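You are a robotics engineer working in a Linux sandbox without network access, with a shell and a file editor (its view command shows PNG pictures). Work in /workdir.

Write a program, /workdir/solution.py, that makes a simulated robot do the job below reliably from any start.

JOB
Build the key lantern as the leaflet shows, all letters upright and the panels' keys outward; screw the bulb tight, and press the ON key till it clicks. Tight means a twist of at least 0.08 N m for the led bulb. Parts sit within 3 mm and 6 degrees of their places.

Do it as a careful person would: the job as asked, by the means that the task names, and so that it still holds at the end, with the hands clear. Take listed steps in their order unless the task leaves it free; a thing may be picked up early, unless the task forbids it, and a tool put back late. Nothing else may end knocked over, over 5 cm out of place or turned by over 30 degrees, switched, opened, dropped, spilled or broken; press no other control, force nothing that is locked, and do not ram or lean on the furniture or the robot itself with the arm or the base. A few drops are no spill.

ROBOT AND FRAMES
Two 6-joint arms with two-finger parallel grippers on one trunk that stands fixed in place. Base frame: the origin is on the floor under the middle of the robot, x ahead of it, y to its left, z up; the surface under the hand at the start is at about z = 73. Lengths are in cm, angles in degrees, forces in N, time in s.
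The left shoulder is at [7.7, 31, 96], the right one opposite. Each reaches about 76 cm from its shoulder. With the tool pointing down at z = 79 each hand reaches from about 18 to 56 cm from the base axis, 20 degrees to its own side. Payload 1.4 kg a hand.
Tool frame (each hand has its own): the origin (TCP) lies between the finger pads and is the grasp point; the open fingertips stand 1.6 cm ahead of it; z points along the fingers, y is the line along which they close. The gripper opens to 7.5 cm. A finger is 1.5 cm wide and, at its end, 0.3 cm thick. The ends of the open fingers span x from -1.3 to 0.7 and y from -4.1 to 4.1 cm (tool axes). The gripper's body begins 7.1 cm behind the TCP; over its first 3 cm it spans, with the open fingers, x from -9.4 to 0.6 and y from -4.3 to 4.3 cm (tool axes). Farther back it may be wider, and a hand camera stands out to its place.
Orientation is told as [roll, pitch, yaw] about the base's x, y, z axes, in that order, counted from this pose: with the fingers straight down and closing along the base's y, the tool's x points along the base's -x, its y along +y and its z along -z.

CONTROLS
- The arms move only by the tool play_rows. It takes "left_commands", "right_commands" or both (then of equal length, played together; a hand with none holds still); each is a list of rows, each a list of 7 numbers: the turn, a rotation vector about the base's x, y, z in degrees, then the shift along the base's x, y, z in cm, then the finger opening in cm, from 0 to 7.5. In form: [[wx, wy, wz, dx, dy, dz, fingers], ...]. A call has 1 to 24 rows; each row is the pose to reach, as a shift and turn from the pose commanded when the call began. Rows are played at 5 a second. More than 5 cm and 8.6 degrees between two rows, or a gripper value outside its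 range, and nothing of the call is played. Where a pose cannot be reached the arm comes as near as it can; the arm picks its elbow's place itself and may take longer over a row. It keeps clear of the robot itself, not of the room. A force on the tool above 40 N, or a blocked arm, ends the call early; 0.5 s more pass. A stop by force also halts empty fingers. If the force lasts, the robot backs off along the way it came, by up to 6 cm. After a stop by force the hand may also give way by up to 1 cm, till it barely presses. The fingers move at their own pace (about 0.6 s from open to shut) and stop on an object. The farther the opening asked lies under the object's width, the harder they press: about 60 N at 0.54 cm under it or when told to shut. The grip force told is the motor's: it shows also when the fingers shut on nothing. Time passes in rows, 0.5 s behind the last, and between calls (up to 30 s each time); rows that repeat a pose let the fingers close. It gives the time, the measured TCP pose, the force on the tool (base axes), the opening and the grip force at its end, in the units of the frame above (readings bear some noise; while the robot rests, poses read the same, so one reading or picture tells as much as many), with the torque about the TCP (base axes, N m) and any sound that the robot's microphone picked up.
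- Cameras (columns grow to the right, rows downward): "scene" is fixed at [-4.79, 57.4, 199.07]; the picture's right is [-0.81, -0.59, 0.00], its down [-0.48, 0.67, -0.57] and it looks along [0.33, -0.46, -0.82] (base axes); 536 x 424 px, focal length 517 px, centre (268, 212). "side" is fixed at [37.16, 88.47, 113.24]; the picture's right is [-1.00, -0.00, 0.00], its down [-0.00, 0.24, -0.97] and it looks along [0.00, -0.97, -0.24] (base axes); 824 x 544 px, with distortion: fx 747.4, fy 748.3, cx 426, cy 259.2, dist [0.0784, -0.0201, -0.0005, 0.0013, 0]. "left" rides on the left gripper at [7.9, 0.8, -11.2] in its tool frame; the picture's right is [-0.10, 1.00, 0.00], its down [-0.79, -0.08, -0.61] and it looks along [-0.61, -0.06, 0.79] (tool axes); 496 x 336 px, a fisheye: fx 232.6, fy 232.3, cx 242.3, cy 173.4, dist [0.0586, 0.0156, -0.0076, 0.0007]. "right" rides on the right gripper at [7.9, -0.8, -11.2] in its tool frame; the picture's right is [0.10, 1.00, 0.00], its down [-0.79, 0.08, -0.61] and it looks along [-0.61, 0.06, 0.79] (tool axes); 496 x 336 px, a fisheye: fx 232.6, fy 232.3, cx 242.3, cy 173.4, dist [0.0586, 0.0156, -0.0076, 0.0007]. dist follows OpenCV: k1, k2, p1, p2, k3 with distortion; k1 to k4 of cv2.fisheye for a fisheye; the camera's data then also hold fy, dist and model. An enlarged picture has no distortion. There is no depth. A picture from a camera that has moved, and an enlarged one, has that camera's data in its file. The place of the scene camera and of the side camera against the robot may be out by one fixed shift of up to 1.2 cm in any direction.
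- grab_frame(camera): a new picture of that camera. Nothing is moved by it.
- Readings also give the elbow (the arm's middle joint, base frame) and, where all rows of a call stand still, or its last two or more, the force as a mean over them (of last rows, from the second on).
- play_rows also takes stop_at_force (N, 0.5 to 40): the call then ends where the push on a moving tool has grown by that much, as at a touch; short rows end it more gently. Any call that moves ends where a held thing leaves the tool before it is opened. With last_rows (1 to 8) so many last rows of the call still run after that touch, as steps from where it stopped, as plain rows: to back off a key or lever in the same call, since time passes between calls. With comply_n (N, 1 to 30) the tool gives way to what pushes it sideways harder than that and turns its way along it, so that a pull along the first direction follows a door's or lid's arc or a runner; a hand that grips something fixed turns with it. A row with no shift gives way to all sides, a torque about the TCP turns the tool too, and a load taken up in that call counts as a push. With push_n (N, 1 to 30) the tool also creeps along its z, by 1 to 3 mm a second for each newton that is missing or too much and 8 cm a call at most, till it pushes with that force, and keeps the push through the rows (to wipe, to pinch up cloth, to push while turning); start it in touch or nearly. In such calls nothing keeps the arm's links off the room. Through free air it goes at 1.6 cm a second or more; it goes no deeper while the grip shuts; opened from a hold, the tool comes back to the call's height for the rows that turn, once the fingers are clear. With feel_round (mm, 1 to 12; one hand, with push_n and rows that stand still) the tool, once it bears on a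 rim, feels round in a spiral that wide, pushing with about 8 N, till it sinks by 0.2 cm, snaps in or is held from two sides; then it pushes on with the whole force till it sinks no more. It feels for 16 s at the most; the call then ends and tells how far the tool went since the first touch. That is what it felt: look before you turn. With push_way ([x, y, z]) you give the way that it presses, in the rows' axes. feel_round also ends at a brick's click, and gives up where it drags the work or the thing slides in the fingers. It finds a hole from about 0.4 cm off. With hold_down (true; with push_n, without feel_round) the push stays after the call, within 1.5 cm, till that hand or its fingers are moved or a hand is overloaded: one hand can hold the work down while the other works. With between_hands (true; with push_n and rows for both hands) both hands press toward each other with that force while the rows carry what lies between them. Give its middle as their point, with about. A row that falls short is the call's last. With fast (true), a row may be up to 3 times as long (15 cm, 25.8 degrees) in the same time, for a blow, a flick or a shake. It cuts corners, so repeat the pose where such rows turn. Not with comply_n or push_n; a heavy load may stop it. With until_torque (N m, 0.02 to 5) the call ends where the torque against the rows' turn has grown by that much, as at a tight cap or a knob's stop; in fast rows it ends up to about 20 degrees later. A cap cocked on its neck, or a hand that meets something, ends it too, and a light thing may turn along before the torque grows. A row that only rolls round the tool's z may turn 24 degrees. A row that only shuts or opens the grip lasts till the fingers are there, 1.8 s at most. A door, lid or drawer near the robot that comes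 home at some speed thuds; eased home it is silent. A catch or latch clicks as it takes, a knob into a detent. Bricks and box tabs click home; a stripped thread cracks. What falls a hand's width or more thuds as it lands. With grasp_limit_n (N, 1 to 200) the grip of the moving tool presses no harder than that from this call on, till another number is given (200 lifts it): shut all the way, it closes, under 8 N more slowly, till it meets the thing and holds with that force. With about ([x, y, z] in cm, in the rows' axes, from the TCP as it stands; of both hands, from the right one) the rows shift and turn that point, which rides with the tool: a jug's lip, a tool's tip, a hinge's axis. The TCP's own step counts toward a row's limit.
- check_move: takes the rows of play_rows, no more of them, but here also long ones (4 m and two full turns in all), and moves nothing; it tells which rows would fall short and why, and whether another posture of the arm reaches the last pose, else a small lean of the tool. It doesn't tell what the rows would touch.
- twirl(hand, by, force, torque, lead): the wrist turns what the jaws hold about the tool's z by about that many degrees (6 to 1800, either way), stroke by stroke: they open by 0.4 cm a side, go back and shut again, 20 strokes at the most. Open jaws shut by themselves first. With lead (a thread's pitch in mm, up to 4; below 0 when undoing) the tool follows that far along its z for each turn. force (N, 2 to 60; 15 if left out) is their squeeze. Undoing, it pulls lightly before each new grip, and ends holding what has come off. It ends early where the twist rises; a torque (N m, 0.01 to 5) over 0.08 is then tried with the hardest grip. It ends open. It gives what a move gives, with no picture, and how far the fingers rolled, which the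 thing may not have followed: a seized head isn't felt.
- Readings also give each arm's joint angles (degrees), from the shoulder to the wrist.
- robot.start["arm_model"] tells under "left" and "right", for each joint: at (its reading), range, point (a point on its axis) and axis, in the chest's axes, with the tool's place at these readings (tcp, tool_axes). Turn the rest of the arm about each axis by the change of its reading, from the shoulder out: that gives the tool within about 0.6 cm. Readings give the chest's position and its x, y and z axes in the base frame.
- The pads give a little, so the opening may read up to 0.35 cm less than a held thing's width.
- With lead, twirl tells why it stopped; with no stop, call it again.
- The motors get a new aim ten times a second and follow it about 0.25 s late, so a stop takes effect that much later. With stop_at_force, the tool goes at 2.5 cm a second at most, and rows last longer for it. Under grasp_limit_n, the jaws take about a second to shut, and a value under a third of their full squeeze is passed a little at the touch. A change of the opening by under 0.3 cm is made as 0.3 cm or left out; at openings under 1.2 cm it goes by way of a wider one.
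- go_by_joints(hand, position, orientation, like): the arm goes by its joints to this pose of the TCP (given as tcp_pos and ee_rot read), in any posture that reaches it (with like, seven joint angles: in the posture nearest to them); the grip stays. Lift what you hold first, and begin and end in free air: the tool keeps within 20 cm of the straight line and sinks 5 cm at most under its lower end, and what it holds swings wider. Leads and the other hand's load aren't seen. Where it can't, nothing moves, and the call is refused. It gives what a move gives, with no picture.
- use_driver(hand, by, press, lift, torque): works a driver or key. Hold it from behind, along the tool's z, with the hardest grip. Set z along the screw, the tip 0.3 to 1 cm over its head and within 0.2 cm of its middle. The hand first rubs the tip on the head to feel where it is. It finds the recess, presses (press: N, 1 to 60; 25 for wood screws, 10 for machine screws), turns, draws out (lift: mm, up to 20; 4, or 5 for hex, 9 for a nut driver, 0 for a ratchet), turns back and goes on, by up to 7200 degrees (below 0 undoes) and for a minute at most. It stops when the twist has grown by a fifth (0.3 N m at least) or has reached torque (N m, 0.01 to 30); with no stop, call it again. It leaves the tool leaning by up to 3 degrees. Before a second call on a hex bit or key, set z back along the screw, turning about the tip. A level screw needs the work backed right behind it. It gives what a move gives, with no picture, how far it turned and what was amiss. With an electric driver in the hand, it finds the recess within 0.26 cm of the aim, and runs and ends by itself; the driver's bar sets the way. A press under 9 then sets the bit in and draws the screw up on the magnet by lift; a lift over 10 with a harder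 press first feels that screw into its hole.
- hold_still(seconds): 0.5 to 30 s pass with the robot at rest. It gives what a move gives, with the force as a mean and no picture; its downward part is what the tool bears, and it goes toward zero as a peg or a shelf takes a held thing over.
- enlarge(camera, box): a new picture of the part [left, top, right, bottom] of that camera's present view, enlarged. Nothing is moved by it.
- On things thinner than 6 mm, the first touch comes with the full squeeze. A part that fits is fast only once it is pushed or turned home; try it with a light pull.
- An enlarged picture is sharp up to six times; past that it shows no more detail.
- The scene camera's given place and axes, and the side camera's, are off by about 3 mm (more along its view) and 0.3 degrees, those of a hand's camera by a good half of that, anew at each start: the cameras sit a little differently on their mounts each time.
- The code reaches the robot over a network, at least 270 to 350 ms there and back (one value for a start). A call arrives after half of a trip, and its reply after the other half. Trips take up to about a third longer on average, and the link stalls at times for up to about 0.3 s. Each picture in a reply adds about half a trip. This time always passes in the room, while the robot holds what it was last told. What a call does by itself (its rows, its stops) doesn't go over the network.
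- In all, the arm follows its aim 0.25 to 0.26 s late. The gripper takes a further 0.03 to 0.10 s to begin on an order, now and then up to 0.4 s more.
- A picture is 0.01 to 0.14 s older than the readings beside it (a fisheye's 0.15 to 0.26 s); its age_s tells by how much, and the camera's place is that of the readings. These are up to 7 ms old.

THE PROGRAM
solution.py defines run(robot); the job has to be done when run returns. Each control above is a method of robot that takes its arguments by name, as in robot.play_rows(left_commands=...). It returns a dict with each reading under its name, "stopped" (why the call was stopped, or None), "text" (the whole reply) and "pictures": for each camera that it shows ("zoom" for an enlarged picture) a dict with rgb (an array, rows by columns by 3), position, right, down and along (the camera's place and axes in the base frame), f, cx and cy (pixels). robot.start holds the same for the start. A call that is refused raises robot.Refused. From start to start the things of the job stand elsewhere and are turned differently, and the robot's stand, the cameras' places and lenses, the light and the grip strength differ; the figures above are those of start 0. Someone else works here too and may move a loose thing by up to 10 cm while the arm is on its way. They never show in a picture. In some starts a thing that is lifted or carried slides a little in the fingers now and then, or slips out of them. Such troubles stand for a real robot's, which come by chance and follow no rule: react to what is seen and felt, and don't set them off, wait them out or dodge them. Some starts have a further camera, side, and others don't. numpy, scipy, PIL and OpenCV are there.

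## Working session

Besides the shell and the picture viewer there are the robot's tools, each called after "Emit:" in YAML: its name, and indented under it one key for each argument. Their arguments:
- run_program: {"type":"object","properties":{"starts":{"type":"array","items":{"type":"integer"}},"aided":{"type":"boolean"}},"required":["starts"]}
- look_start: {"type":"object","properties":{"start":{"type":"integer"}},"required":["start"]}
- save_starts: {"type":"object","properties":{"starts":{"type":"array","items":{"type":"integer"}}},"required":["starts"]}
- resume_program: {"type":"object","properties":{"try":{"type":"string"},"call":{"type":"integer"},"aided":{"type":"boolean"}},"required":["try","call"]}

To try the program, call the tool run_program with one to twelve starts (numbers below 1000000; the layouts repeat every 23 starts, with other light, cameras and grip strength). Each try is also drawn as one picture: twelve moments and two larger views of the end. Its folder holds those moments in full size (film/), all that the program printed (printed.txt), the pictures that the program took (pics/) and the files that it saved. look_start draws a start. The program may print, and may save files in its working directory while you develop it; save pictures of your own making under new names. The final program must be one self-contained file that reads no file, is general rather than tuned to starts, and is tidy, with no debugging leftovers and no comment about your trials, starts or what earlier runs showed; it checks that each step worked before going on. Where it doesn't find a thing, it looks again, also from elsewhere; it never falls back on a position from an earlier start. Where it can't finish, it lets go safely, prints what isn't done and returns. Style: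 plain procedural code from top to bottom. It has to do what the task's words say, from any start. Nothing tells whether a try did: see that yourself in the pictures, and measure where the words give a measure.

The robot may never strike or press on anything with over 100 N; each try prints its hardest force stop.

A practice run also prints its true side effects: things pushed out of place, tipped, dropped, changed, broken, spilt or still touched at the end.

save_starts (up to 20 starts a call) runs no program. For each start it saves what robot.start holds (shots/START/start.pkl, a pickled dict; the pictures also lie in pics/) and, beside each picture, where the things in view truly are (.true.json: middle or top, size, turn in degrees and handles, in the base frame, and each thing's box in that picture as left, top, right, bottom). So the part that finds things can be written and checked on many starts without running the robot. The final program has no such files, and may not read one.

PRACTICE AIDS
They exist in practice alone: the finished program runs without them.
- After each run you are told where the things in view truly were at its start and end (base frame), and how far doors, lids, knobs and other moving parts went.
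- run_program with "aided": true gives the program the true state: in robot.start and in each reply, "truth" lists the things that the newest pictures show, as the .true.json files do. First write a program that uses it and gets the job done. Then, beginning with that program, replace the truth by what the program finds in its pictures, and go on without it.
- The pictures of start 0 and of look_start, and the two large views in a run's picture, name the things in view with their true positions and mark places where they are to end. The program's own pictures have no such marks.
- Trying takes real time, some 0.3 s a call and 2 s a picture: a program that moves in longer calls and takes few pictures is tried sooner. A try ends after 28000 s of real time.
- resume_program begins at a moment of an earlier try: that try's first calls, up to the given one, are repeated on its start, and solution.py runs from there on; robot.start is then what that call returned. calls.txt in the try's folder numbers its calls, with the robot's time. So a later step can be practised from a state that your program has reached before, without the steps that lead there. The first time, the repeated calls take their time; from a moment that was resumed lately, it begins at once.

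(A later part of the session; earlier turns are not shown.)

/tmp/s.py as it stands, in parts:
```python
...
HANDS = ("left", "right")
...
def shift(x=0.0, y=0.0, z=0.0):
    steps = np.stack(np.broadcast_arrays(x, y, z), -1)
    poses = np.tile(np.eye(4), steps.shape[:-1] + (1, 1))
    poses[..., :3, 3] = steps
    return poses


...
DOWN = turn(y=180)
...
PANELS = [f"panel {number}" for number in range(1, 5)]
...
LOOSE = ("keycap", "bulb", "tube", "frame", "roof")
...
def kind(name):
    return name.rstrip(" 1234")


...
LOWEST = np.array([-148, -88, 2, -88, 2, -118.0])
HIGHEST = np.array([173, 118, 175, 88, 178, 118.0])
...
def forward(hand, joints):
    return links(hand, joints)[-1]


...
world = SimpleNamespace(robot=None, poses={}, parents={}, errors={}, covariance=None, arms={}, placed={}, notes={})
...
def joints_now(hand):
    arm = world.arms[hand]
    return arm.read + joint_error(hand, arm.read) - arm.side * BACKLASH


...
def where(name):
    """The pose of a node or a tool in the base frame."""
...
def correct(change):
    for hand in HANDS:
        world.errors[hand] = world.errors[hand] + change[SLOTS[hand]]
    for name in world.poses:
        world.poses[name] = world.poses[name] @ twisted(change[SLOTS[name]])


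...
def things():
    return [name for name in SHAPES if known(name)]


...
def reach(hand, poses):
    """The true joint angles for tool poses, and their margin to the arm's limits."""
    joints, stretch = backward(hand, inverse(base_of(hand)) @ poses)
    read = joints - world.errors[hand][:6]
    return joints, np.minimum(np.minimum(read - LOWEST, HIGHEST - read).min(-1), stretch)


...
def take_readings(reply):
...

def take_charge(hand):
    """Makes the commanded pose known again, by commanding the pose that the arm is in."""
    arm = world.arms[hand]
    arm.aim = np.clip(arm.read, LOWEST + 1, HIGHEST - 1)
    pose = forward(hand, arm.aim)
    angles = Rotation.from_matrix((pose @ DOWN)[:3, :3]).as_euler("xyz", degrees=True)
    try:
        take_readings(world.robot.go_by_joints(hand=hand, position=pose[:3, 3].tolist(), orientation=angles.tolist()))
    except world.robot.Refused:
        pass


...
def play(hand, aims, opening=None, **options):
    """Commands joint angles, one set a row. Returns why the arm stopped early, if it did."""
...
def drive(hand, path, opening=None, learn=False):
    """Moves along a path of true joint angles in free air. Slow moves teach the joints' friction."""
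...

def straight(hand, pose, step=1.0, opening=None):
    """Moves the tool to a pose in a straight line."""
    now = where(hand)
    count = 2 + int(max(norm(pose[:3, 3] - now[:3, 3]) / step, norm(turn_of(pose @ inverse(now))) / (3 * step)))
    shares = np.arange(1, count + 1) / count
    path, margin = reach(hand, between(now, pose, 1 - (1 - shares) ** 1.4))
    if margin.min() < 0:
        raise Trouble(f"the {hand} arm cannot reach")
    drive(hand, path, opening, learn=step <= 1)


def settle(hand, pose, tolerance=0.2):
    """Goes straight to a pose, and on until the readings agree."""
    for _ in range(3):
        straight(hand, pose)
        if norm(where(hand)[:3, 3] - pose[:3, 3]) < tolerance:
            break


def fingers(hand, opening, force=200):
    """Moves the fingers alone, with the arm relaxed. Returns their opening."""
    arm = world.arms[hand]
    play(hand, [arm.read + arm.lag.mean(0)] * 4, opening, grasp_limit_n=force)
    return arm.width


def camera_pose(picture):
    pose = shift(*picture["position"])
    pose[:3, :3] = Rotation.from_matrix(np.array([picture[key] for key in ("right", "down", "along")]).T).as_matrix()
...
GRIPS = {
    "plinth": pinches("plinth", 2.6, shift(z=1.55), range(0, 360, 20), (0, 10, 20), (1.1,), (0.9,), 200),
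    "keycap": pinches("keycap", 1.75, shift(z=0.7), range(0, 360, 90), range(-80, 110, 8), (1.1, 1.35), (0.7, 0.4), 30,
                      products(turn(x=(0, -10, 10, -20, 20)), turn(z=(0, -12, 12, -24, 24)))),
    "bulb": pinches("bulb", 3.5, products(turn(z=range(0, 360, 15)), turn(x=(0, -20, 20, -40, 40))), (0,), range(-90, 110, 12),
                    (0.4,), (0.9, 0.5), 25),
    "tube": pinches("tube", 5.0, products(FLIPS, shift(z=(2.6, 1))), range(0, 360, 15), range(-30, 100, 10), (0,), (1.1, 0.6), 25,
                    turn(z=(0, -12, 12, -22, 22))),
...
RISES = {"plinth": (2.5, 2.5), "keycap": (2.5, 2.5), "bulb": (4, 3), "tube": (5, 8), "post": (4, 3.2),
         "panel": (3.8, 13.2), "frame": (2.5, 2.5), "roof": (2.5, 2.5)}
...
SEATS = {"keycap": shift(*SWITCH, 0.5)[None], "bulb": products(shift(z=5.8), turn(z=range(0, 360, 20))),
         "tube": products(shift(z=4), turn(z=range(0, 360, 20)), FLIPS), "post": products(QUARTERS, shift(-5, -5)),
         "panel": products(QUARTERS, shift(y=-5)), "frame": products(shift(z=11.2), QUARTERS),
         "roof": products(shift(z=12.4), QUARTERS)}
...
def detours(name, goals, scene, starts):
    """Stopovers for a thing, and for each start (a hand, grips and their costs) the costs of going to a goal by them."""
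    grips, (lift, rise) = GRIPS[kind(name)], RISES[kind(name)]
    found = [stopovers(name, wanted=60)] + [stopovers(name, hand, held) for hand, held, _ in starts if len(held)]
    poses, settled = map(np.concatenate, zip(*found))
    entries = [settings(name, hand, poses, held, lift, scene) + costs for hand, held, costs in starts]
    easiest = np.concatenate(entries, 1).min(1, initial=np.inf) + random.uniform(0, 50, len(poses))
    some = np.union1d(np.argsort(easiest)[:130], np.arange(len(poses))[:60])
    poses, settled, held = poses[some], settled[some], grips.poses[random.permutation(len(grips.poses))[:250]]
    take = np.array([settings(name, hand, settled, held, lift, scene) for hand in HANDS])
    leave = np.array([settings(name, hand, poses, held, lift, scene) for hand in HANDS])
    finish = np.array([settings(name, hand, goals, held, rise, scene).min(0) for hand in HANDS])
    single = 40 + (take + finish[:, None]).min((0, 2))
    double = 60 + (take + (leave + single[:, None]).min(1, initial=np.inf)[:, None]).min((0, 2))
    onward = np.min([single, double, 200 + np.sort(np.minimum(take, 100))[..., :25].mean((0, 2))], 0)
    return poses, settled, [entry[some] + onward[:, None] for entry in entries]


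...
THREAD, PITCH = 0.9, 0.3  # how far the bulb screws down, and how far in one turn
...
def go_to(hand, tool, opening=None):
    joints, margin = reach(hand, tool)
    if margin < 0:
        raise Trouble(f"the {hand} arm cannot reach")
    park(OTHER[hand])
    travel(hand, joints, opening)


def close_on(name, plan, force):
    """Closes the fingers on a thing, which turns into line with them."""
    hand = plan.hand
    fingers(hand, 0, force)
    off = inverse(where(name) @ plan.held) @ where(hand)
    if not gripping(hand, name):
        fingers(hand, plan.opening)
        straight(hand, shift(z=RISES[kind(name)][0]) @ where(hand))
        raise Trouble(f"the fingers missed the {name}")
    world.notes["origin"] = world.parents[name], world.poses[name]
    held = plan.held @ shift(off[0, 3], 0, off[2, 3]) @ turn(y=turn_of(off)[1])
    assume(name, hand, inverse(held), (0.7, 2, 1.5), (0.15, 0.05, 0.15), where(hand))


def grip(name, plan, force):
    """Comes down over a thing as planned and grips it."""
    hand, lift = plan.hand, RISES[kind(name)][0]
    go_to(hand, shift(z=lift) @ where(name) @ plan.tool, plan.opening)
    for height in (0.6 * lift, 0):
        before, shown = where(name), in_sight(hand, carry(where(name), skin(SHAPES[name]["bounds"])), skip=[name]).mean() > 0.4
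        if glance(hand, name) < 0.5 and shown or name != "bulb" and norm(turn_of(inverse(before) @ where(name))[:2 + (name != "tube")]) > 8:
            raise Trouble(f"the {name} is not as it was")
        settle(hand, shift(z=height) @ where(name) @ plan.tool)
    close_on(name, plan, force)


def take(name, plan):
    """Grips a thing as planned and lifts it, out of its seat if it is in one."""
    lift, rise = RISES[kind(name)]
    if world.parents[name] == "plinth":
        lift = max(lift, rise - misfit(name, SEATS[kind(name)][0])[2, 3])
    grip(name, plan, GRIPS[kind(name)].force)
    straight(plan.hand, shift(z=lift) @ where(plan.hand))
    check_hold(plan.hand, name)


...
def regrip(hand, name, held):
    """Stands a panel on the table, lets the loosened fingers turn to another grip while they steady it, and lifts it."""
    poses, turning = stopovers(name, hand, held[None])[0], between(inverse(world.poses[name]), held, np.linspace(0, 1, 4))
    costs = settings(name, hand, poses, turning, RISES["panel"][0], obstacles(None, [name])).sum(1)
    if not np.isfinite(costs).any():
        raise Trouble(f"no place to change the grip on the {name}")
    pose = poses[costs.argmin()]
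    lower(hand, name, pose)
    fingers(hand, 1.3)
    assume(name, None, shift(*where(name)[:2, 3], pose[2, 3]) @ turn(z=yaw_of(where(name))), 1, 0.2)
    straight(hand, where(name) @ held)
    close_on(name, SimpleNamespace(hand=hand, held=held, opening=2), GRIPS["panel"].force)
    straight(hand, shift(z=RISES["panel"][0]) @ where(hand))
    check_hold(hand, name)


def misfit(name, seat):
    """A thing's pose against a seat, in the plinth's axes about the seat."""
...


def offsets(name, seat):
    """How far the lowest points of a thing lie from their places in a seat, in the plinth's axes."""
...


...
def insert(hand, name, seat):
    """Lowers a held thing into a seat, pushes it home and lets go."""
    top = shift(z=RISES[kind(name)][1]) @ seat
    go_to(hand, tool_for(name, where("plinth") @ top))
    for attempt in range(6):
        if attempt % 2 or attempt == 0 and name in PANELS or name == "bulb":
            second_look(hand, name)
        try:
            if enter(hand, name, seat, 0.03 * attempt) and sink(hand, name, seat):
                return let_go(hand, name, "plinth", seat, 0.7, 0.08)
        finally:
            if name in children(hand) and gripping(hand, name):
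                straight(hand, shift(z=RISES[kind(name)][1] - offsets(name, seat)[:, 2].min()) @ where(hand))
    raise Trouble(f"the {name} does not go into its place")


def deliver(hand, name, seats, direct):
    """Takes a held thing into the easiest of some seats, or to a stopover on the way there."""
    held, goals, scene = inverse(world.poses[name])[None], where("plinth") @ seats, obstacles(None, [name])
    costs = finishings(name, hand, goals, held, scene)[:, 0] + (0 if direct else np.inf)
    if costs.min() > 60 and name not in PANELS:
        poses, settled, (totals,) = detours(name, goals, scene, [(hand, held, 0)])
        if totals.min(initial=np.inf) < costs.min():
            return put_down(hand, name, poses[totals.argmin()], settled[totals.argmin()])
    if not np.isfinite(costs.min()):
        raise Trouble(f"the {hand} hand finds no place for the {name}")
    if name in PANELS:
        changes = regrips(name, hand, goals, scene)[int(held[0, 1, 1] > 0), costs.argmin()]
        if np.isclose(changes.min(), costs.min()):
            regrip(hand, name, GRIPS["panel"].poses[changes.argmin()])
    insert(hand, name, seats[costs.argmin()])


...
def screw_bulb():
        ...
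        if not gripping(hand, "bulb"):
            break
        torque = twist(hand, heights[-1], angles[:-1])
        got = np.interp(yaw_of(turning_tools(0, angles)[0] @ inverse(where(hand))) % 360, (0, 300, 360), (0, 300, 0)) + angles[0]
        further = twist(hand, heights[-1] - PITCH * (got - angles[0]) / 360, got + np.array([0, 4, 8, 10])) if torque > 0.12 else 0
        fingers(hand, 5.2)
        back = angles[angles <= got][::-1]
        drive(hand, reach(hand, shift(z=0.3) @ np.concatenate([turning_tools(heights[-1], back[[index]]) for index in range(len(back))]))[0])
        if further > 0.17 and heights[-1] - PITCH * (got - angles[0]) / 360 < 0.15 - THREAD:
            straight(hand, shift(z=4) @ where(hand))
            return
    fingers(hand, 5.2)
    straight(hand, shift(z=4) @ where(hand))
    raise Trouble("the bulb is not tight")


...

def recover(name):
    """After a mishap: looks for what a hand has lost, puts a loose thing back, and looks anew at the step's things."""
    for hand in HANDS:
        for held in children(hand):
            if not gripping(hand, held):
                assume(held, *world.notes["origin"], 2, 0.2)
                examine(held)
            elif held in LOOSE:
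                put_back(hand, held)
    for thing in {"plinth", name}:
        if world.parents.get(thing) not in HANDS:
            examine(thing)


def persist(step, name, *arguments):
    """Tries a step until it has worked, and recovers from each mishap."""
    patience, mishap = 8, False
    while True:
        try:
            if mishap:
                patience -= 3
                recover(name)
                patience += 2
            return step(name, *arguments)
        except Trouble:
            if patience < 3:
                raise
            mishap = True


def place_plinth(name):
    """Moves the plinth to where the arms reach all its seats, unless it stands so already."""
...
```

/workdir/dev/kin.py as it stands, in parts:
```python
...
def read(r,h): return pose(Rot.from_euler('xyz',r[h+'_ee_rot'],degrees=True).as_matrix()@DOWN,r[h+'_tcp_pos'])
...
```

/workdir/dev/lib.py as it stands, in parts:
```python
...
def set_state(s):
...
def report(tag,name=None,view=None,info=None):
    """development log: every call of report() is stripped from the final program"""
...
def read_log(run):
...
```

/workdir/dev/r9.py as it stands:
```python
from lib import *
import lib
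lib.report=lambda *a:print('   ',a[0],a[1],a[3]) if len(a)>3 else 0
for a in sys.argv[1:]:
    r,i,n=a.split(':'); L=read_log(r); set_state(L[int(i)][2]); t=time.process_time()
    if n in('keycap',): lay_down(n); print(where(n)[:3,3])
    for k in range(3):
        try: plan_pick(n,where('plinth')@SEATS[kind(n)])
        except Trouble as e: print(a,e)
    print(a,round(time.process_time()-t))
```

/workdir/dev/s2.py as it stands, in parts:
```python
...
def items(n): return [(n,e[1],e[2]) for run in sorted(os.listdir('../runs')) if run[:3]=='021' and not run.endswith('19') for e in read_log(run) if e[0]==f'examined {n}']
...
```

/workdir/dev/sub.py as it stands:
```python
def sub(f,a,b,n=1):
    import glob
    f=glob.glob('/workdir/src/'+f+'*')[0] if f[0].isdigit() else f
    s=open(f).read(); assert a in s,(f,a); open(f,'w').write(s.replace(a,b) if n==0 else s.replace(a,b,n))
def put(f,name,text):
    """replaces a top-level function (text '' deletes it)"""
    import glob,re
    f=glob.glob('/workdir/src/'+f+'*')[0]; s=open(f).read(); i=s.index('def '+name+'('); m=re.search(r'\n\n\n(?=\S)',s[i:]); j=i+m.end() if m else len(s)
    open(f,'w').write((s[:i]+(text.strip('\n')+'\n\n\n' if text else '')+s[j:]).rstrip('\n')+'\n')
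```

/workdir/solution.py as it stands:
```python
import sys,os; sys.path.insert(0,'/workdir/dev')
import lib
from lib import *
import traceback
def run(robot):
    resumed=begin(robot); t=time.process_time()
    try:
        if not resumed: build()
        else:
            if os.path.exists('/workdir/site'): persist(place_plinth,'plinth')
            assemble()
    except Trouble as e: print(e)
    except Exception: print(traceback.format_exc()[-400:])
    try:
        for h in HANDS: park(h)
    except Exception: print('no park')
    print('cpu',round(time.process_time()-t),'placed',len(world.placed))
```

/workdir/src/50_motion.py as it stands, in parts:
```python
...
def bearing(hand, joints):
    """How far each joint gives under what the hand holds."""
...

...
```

```bash
cd /workdir/dev; cat > u2.py <<'E'
from lib import *
for r in sys.argv[2:]:
    L=read_log(r)
    for i,e in enumerate(L):
        if e[0].startswith('hover '+sys.argv[1]):
            set_state(e[2]); n=e[0][6:]; h=world.parents[n]; a=world.arms[h]
            print(i,h[0],np.array(e[3][:3]),'up',a.lag[0],'dn',-a.lag[1],'aim-read',a.aim-a.read-bearing(h,joints_now(h)),a.read.round().astype(int))
E
python3 u2.py panel 035_start144 | sed 's/  */ /g' | head -22
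```

```text
242 l [-0.07 -0.19 12.72] up [0.67 1.89 0.26 2.37 0.64 0.83] dn [0.25 1.38 2.55 0.26 1.07 0.93] aim-read [ 0.23 0.42 -3.31 0.74 -1.13 -0.13] [ 32 45 48 57 47 -50]
259 l [ 0.09 0.36 12.01] up [0.67 2.73 0.26 2.55 0.62 0.83] dn [0.25 0.78 2.55 0.26 1.15 0.93] aim-read [ 0.15 2.45 -3.43 2.65 0.54 -0.07] [ 32 46 48 58 47 -50]
271 l [ 0.04 0.15 12.62] up [0.67 2.73 0.26 2.52 0.67 0.83] dn [0.25 0.75 2.54 0.26 1.15 0.93] aim-read [ 0.1 0.82 -2.62 0.77 -0.17 -0. ] [ 32 44 50 56 46 -50]
300 l [-0.04 0.3 12.75] up [0.72 1.54 0.26 1.73 0.78 0.83] dn [0.21 1.46 2.13 0.41 1.09 0.94] aim-read [ 0.15 0.05 -2.26 -0.61 -0.8 -0.99] [ 44 34 59 66 109 37]
317 l [-0.04 0.14 12.84] up [0.72 1.62 0.28 1.55 0.76 0.83] dn [0.21 1.46 1.56 0.47 0.93 1.01] aim-read [ 0.24 0.03 0.33 -0.62 -0.74 -1. ] [ 44 34 59 65 109 37]
329 l [ 0.31 0.19 12.59] up [0.72 1.98 0.26 1.77 0.76 0.6 ] dn [0.21 1.46 2.55 0.38 0.92 0.94] aim-read [ 0.35 0.26 -3.11 1.82 -0.22 -0.09] [ 44 34 60 65 110 37]
346 l [-0.01 -0.09 12.95] up [0.72 2.04 0.26 1.9 0.76 0.64] dn [0.21 1.46 2.51 0.26 0.92 0.94] aim-read [ 0.36 0.34 -2.43 0.73 0.84 -0.12] [ 44 34 59 65 109 37]
374 l [-0.21 0.07 13.36] up [0.67 1.79 0.27 1.1 0.57 0.64] dn [0.2 1.54 2.46 0.72 0.89 0.91] aim-read [ 0.07 -1.58 -1.36 0.78 0.63 -0.1 ] [ 58 40 55 52 129 42]
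391 l [ 0.55 0.37 12.2 ] up [0.67 1.98 0.26 1.69 0.57 0.64] dn [0.2 1.54 2.36 0.81 0.9 0.91] aim-read [ 0.2 0.33 -1.13 0.47 -0.26 -0.12] [ 58 39 59 50 129 42]
403 l [-0.15 0.07 12.87] up [0.67 1.87 0.26 1.35 0.81 0.64] dn [0.2 1.54 2.3 0.67 0.9 0.91] aim-read [ 0.12 -1.48 -1.13 -0.55 0.02 -0.3 ] [ 58 40 56 50 129 42]
420 l [-0.06 0.05 12.88] up [0.67 2.11 0.26 1.33 0.81 0.32] dn [0.2 1.33 2.55 0.57 0.89 1.08] aim-read [ 0.21 2.2 -2.78 1.37 -1.04 -1.28] [ 58 40 57 50 130 42]
432 l [ 0.07 0.17 12.93] up [0.58 2.01 0.26 1.61 0.81 0.34] dn [0.21 1.26 2.38 0.57 0.89 1.09] aim-read [-0.2 0.38 -2.28 -0.67 0.89 -1.05] [ 58 39 58 49 130 42]
443 l [ 0.03 0.26 12.67] up [0.58 2.07 0.26 1.6 0.85 0.34] dn [0.21 1.3 2.53 0.71 0.91 1.09] aim-read [ 0.19 0.25 -2.59 1.48 0.94 -0.32] [ 58 39 59 49 130 42]
458 l [ 0.13 0.08 12.72] up [0.58 1.96 0.26 1.69 0.87 0.34] dn [0.25 1.37 2.55 0.3 0.95 1.09] aim-read [ 0.18 2.12 -3.07 1.78 -0.02 -0.34] [ 57 41 52 54 128 43]
488 l [-0.13 -0.03 12.85] up [0.57 1.95 0.26 1.48 0.72 0.41] dn [0.22 1.15 2.44 0.26 0.98 0.91] aim-read [-0.35 0.32 -2.4 1.6 -0.21 0.33] [ 43 31 63 62 64 -44]
505 l [ 0.05 0.18 12.59] up [0.57 2.06 0.26 1.78 0.72 0.41] dn [0.23 1.15 2.55 0.26 1.13 0.91] aim-read [ 0.14 0.33 -2.91 1.71 -0.08 -0.16] [ 42 29 67 59 61 -44]
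517 l [ 0.4 0.34 12.16] up [0.57 2.03 0.26 1.92 0.72 0.41] dn [0.23 1.15 2.55 0.26 1.11 0.93] aim-read [ 0.27 0.43 -3.91 2.09 -0.25 -0.21] [ 42 28 70 57 61 -44]
534 l [ 0.2 0.18 12.82] up [0.57 1.95 0.26 1.99 0.72 0.41] dn [0.2 0.86 2.51 0.26 1.18 0.93] aim-read [ 0.17 0.56 -2.56 1.7 -0.14 -0.88] [ 41 25 74 52 57 -44]
546 l [ 0.39 0.31 11.94] up [0.57 2.19 0.26 1.71 0.72 0.41] dn [0.22 0.81 2.5 0.26 1.18 0.93] aim-read [ 0.15 2.03 -1.35 0.34 0.64 -0.19] [ 40 25 78 48 56 -43]
```

```bash
cd /workdir/dev; cat > u3.py <<'E'
from lib import *
for d in sorted(_glob.glob(f'/workdir/runs/{sys.argv[1]}_start*')):
    L=read_log(d.split('/')[-1])
    for h in HANDS:
        A=np.array([e[2][1][h]['lag'] for e in L if e[0].startswith('hover') and e[2][0][1].get(e[0][6:])==h])
        H=np.array([e[3][:2] for e in L if e[0].startswith('hover') and e[2][0][1].get(e[0][6:])==h])
        if len(A): m=np.median(A,0); print(d[-3:],h[0],'bias',m.mean(0),'fric',(m[0]-m[1])/2,'hover err %.2f'%norm(H,axis=1).mean(),len(A))
E
python3 u3.py 035 | sed 's/  */ /g'
```

```text
Traceback (most recent call last):
  File "/workdir/dev/u3.py", line 2, in <module>
    for d in sorted(_glob.glob(f'/workdir/runs/{sys.argv[1]}_start*')):
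                    ^^^^^
NameError: name '_glob' is not defined
```

```bash
cd /workdir/dev; sed -i 's/^from lib import \*/from lib import *\nimport glob as _glob/' u3.py; python3 u3.py 035 | sed 's/  */ /g'
```

```text
141 l bias [ 0.01 -0.09 -0.12 0.01 0.04 -0.04] fric [0.36 1.41 0.75 0.82 0.82 0.66] hover err 0.11 8
141 r bias [-0.14 -0.49 0.17 -0.34 0.07 -0.22] fric [0.33 1.52 0.97 0.93 0.79 0.77] hover err 0.12 7
142 l bias [-0.04 -0.04 -0.24 0.06 -0.07 -0.02] fric [0.42 1.22 0.8 0.78 0.83 0.61] hover err 0.13 7
142 r bias [ 0.03 -0.36 -0.08 0.23 0.25 0.27] fric [0.4 1.35 0.97 1.26 0.85 0.89] hover err 0.18 6
143 r bias [ 0.05 -0.37 -0.01 -0.13 -0.03 -0.03] fric [0.3 1.53 0.7 0.61 0.75 0.57] hover err 0.08 2
144 l bias [ 0.23 0.32 -1.13 0.68 -0.1 -0.15] fric [0.44 1.67 1.38 1.02 0.84 0.78] hover err 0.25 20
144 r bias [ 0. -0.14 -0.2 -0.08 0.02 0.03] fric [0.31 1.43 0.81 0.9 0.74 0.68] hover err 0.18 10
145 l bias [-0.07 -0.24 0.04 -0.01 -0.04 -0. ] fric [0.45 1.32 0.98 0.84 0.71 0.62] hover err 0.12 6
145 r bias [-0. 0.04 -0.82 0.73 0.12 0.36] fric [0.32 1.41 1.13 1.07 0.83 0.84] hover err 0.15 8
146 l bias [ 0.11 0.07 -0.85 0.7 -0.14 0.09] fric [0.45 1.43 1.11 0.95 0.93 0.57] hover err 0.17 12
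146 r bias [-0.05 -0.27 0.03 -0.08 0.01 -0.04] fric [0.39 1.61 0.76 0.84 0.71 0.72] hover err 0.09 7
147 l bias [-0.33 -1.51 1.15 -1.09 0.12 0.22] fric [0.65 1.87 1.4 1.35 1.3 0.63] hover err 0.37 6
147 r bias [-0.01 -0.24 0.03 -0.11 -0.01 0.05] fric [0.44 1.32 0.82 0.84 0.74 0.64] hover err 0.11 10
148 l bias [-0.02 -0.18 -0.14 -0. -0.12 -0.02] fric [0.39 1.47 0.91 0.73 0.9 0.55] hover err 0.10 6
148 r bias [ 0.32 -0.5 0.46 0.35 0.54 -0.15] fric [0.44 1.69 1.13 1.43 1.31 0.86] hover err 0.15 7
```

```bash
cd /workdir; for s in 144 146 147; do echo == $s; grep -E "go_by|stopped in|snap" runs/035_start$s/texts.txt | awk '{printf "%s %s | ", $1, $2; if($2=="go_by_joints")printf "%s ",$4; if(match($0,/stopped in.{0,200}/))printf "%s",substr($0,RSTART,170); if(/snap/) printf "snap"; print ""}' | cut -c1-230; done; cd dev; python3 - <<'E'
from lib import *
for s in (144,146,147):
    L=read_log(f'035_start{s}'); print(s,' '.join('%d:%.1f'%(e[2][3]['calls'],(e[2][1]['left']['lag'].mean(0)@(0,0,1,-1,0,0))) for e in L[40::14]))
E
```

```text
== 144
1 go_by_joints | 'left', 
2 go_by_joints | 'right', 
123 play_rows | snap
213 play_rows | stopped in row 6 (right hand): the torque grew by the amount asked; the commanded pose is now the measured one
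214 go_by_joints | 'right', 
215 play_rows | stopped in row 3 (right hand): the torque grew by the amount asked; the commanded pose is now the measured one
216 go_by_joints | 'right', 
== 146
1 go_by_joints | 'left', 
2 go_by_joints | 'right', 
122 play_rows | snap
285 play_rows | stopped in row 6 (right hand): the torque grew by the amount asked; the commanded pose is now the measured one
286 go_by_joints | 'right', 
287 play_rows | stopped in row 3 (right hand): the torque grew by the amount asked; the commanded pose is now the measured one
288 go_by_joints | 'right', 
== 147
1 go_by_joints | 'left', 
2 go_by_joints | 'right', 
136 play_rows | snap
222 play_rows | stopped in row 5 (right hand): the torque grew by the amount asked; the commanded pose is now the measured one
223 go_by_joints | 'right', 
224 play_rows | stopped in row 3 (right hand): the torque grew by the amount asked; the commanded pose is now the measured one
225 go_by_joints | 'right', 
144 75:0.0 106:0.0 131:0.0 155:-0.1 199:-0.1 241:-0.1 261:-0.1 279:-0.1 303:-0.1 326:-0.1 344:-0.1 359:-0.1 381:-0.1 402:-0.1 430:-1.0 448:-2.2 465:-2.3 481:-2.3 502:-1.2 519:-1.6 536:-1.2 553:-1.8 570:-1.9 590:-1.8 616:-1.3 630:-1.6 649:-1.4 660:-1.3 679:-1.6 696:-1.6 720:-1.8 732:-1.8 759:-1.7 769:-1.9 790:-2.0 803:-2.0 820:-2.0 842:-2.0 864:-2.0 888:-2.0
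146 83:0.0 113:0.0 136:0.0 164:0.8 196:-0.3 214:-0.2 249:-0.1 301:-0.4 323:-1.3 345:-1.3 368:-1.3 385:-1.3 402:-1.3 429:-1.3 459:-1.3 478:-1.9 499:0.4 513:0.1 535:-0.6 552:-0.5 571:-1.8 587:-1.8 605:-1.8 623:-1.6 637:-1.7 660:-1.7 684:-1.7
147 77:0.0 105:0.0 128:0.0 149:0.0 169:0.0 218:0.0 253:2.2 271:2.1 292:2.1 314:2.1 334:2.1 356:2.1 381:2.1 402:2.1 419:2.1 438:2.1 460:1.4 476:1.6 504:0.8 520:1.8 537:2.3 553:2.3 572:2.3 593:2.3 614:2.3
```

```bash
cd /workdir/dev; python3 - <<'E'
from lib import *
for s in (144,147):
    L=read_log(f'035_start{s}'); last=None; out=[]
    for e in L:
        a=e[2][1]['left']
        if last is not None and np.abs(a['aim']-last).max()>15 and e[2][3]['calls']<470:
            d=forward('left',a['aim'])[:3,3]-forward('left',a['read']+a['side']*FRICTION)[:3,3]; out.append('%d:%s'%(e[2][3]['calls'],d.round(1)))
        last=a['aim']
    print(s,' '.join(out).replace('  ',' ').replace('[ ','[').replace(' ]',']').replace('0.','.'))
E
```

```text
144 19:[.3 -.1 .2] 21:[.1 -.5 -.1] 23:[.2 . .1] 25:[.9 .8 .] 28:[.2 -.3 -.2] 43:[.5 .6 .3] 45:[-.3 -.3 -.] 48:[-.2 -.1 -.2] 60:[.1 .3 .2] 67:[.  .5 -.2] 131:[.4 .3 .5] 142:[.2 .1 .1] 164:[.6 .3 .5] 333:[.6 -.5 .8] 335:[-.2 -.3 .5] 383:[.7 -.4 .5] 386:[.3 -.7 .5] 388:[.2 -.6 .1] 407:[.2 -.2 .5] 419:[.4 -.1 .7] 426:[.2 -.3 -.4] 430:[.4 -.6 .8]
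147 19:[.7 -.2 .6] 21:[.2 -.2 -.2] 23:[-.9 -.  .4] 25:[.4 .7 -.] 28:[. -.1 -.2] 38:[.2 -.1 .3] 40:[.1 -.1 -.1] 42:[-.8 -.1 .2] 44:[.5 .3 -.1] 48:[-.3 .2 -.2] 66:[.1 .2 .1] 69:[-.1 -. -.1] 81:[. -.2 -.3] 88:[. -.2 -.] 154:[.2 .6 .2] 156:[-.1 .3 -.2] 232:[-.  .9 -.1] 244:[.3 .5 .9] 259:[.1 .2 .9] 268:[.2 .1 .5] 283:[.  .5 -.] 395:[-.2 .3 .9] 398:[-.2 .6 .2] 429:[. .6 .2] 431:[. .3 .2] 450:[-.4 .6 .5] 460:[.1 .5 1.]
```

```bash
cd /workdir/dev; cat > /tmp/e.py <<'E'
from sub import *
put('50','take_charge','''
def take_charge():
    """Makes the commanded poses known again, by commanding the poses that the arms are in."""
    for hand, arm in world.arms.items():
        arm.aim = np.clip(arm.read, LOWEST + 1, HIGHEST - 1)
        pose = forward(hand, arm.aim)
        angles = Rotation.from_matrix((pose @ DOWN)[:3, :3]).as_euler("xyz", degrees=True)
        try:
            take_readings(world.robot.go_by_joints(hand=hand, position=pose[:3, 3].tolist(), orientation=angles.tolist()))
        except world.robot.Refused:
            arm.aim = arm.read
''')
sub('50','            take_charge(hand)\n            return stopped','            take_charge()\n            return stopped')
sub('50','''    for hand in HANDS:
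        take_charge(hand)''','''    take_charge()''')
put('50','fingers','''
def fingers(hand, opening, force=200):
    """Moves the fingers alone, with the arm relaxed, until they are there or press on something."""
    arm = world.arms[hand]
    for _ in range(3):
        play(hand, [arm.read + arm.lag.mean(0)] * 4, opening, grasp_limit_n=force)
        if abs(arm.width - arm.opening) < 0.3 or world.notes["reply"][f"{hand}_grip_force"] > 0.7 * min(force, 30):
            break
''')
sub('50','''def settle(''','''def lift(hand, height):
    """Raises the tool, as straight as the joints' limits allow."""
    shares = np.linspace(0, 1, 3 + int(height))[1:]
    drive(hand, reach(hand, shift(z=height * (1 - (1 - shares) ** 1.4)) @ where(hand))[0])


def settle(''')
sub('50','''def straight(hand, pose, step=1.0, opening=None):''','''def straight(hand, pose, step=1.0):''')
sub('50','''    drive(hand, path, opening, learn=step <= 1)''','''    drive(hand, path, learn=True)''')
sub('90','straight(hand, shift(z=RISES[kind(name)][0]) @ where(hand))','lift(hand, RISES[kind(name)][0])',0)
sub('90','straight(hand, shift(z=RISES["panel"][0]) @ where(hand))','lift(hand, RISES["panel"][0])',0)
sub('90','straight(hand, shift(z=4) @ where(hand))','lift(hand, 4)',0)
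sub('90','straight(hand, shift(z=RISES[kind(name)][1] - offsets(name, seat)[:, 2].min()) @ where(hand))','lift(hand, max(RISES[kind(name)][1] - offsets(name, seat)[:, 2].min(), 0))')
sub('90','''    hand, lift = plan.hand, RISES[kind(name)][0]
    go_to(hand, shift(z=lift) @ where(name) @ plan.tool, plan.opening)
    for height in (0.6 * lift, 0):''','''    hand, above = plan.hand, RISES[kind(name)][0]
    go_to(hand, shift(z=above) @ where(name) @ plan.tool, plan.opening)
    for height in (0.6 * above, 0):''')
sub('90','''    lift, rise = RISES[kind(name)]
    if world.parents[name] == "plinth":
        lift = max(lift, rise - misfit(name, SEATS[kind(name)][0])[2, 3])''','''    above, rise = RISES[kind(name)]
    if world.parents[name] == "plinth":
        above = max(above, rise - misfit(name, SEATS[kind(name)][0])[2, 3])''')
sub('90','straight(plan.hand, shift(z=lift) @ where(plan.hand))','lift(plan.hand, above)')
sub('80','''    grips, (lift, rise) = GRIPS[kind(name)], RISES[kind(name)]''','''    grips, (above, rise) = GRIPS[kind(name)], RISES[kind(name)]''')
sub('80','held, lift, scene)','held, above, scene)',0)
sub('90','< 0.15 - THREAD:','< 0.3 - THREAD:')
sub('80','range(0, 360, 15), range(-30, 100, 10), (0,), (1.1, 0.6), 25,','range(0, 360, 15), range(-30, 130, 10), (0,), (1.1, 0.6), 25,')
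sub('90','''    if costs.min() > 60 and name not in PANELS:
        poses,''','''    for _ in range((costs.min() > 60 and name not in PANELS) * (1 + 3 * np.isinf(costs.min()))):
        poses,''')
sub('95','''def recover(name):
    """After a mishap: looks for what a hand has lost, puts a loose thing back, and looks anew at the step's things."""''','''def recover(name, afresh):
    """After a mishap: looks for what a hand has lost, maybe puts a loose thing back, and looks anew at the step's things."""''')
sub('95','            elif held in LOOSE:','            elif held in LOOSE and afresh:')
put('95','persist','''
def persist(step, name, *arguments):
    """Tries a step until it has worked, and recovers from each mishap."""
    patience, mishaps = 10, 0
    while True:
        try:
            if mishaps:
                patience -= 3
                recover(name, mishaps % 2 == 0)
                patience += 2
            return step(name, *arguments)
        except Trouble:
            report("TROUBLE", name, None, str(sys.exc_info()[1]))
            if patience < 3:
                raise
            mishaps += 1
''')
E
PYTHONPATH=. python3 /tmp/e.py; python3 build.py /tmp/s.py; grep -n "straight(\|lift" ../src/*.py | cut -c1-150; python3 r9.py 035_start143:131:tube 035_start143:170:tube
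```

```text
undefined set() lines 2102 long 12
../src/50_motion.py:235:def straight(hand, pose, step=1.0):
../src/50_motion.py:246:def lift(hand, height):
../src/50_motion.py:255:        straight(hand, pose)
../src/80_planning.py:36:# How high the hand waits over a thing, and lifts it; and from how high the thing is lowered into its place.
../src/90_skills.py:98:        lift(hand, RISES[kind(name)][0])
../src/90_skills.py:118:    """Grips a thing as planned and lifts it, out of its seat if it is in one."""
../src/90_skills.py:123:    lift(plan.hand, above)
../src/90_skills.py:128:    """Opens the fingers and lifts the hand off a thing, which settles into about a pose on a parent."""
../src/90_skills.py:132:    lift(hand, RISES[kind(name)][0])
../src/90_skills.py:140:    straight(hand, tool_for(name, shift(z=-0.15) @ pose), 0.3)
../src/90_skills.py:151:    """Stands a panel on the table, lets the loosened fingers turn to another grip while they steady it, and lifts it."""
../src/90_skills.py:161:    straight(hand, where(name) @ held)
../src/90_skills.py:163:    lift(hand, RISES["panel"][0])
../src/90_skills.py:267:                lift(hand, max(RISES[kind(name)][1] - offsets(name, seat)[:, 2].min(), 0))
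../src/90_skills.py:384:            lift(hand, 4)
../src/90_skills.py:387:    lift(hand, 4)
    plan tube ('left', 109, 10, 51)
    plan tube ('right', 134, 58, 58)
    plan tube ('left', 111, 25, 44)
035_start143:131:tube 4
    plan tube ('right', 118, 50, 32)
    plan tube ('right', 120, 50, 32)
    plan tube ('right', 119, 50, 32)
035_start143:170:tube 3
```

```bash
cd /workdir; grep -H -E "held thing left|thud" runs/0[23]*/texts.txt | awk '{f=$1; sub(/.texts.txt/,"",f); printf "%s %s %s %s ",f,$2,$3,$4; if(match($0,/stopped in.{0,60}/))printf "%s",substr($0,RSTART,60); if(/thud/)printf " thud"; print ""}'
```

```text
runs/029_start1:286 play_rows {} [13]  thud
runs/032_start117:424 play_rows {} [5] stopped in row 5 (left hand): the held thing left the tool; 
runs/033_start142:293 play_rows {} [3]  thud
runs/033_start142:298 play_rows {'until_torque': 0.25} stopped in row 5 (left hand): the held thing left the tool; 
```

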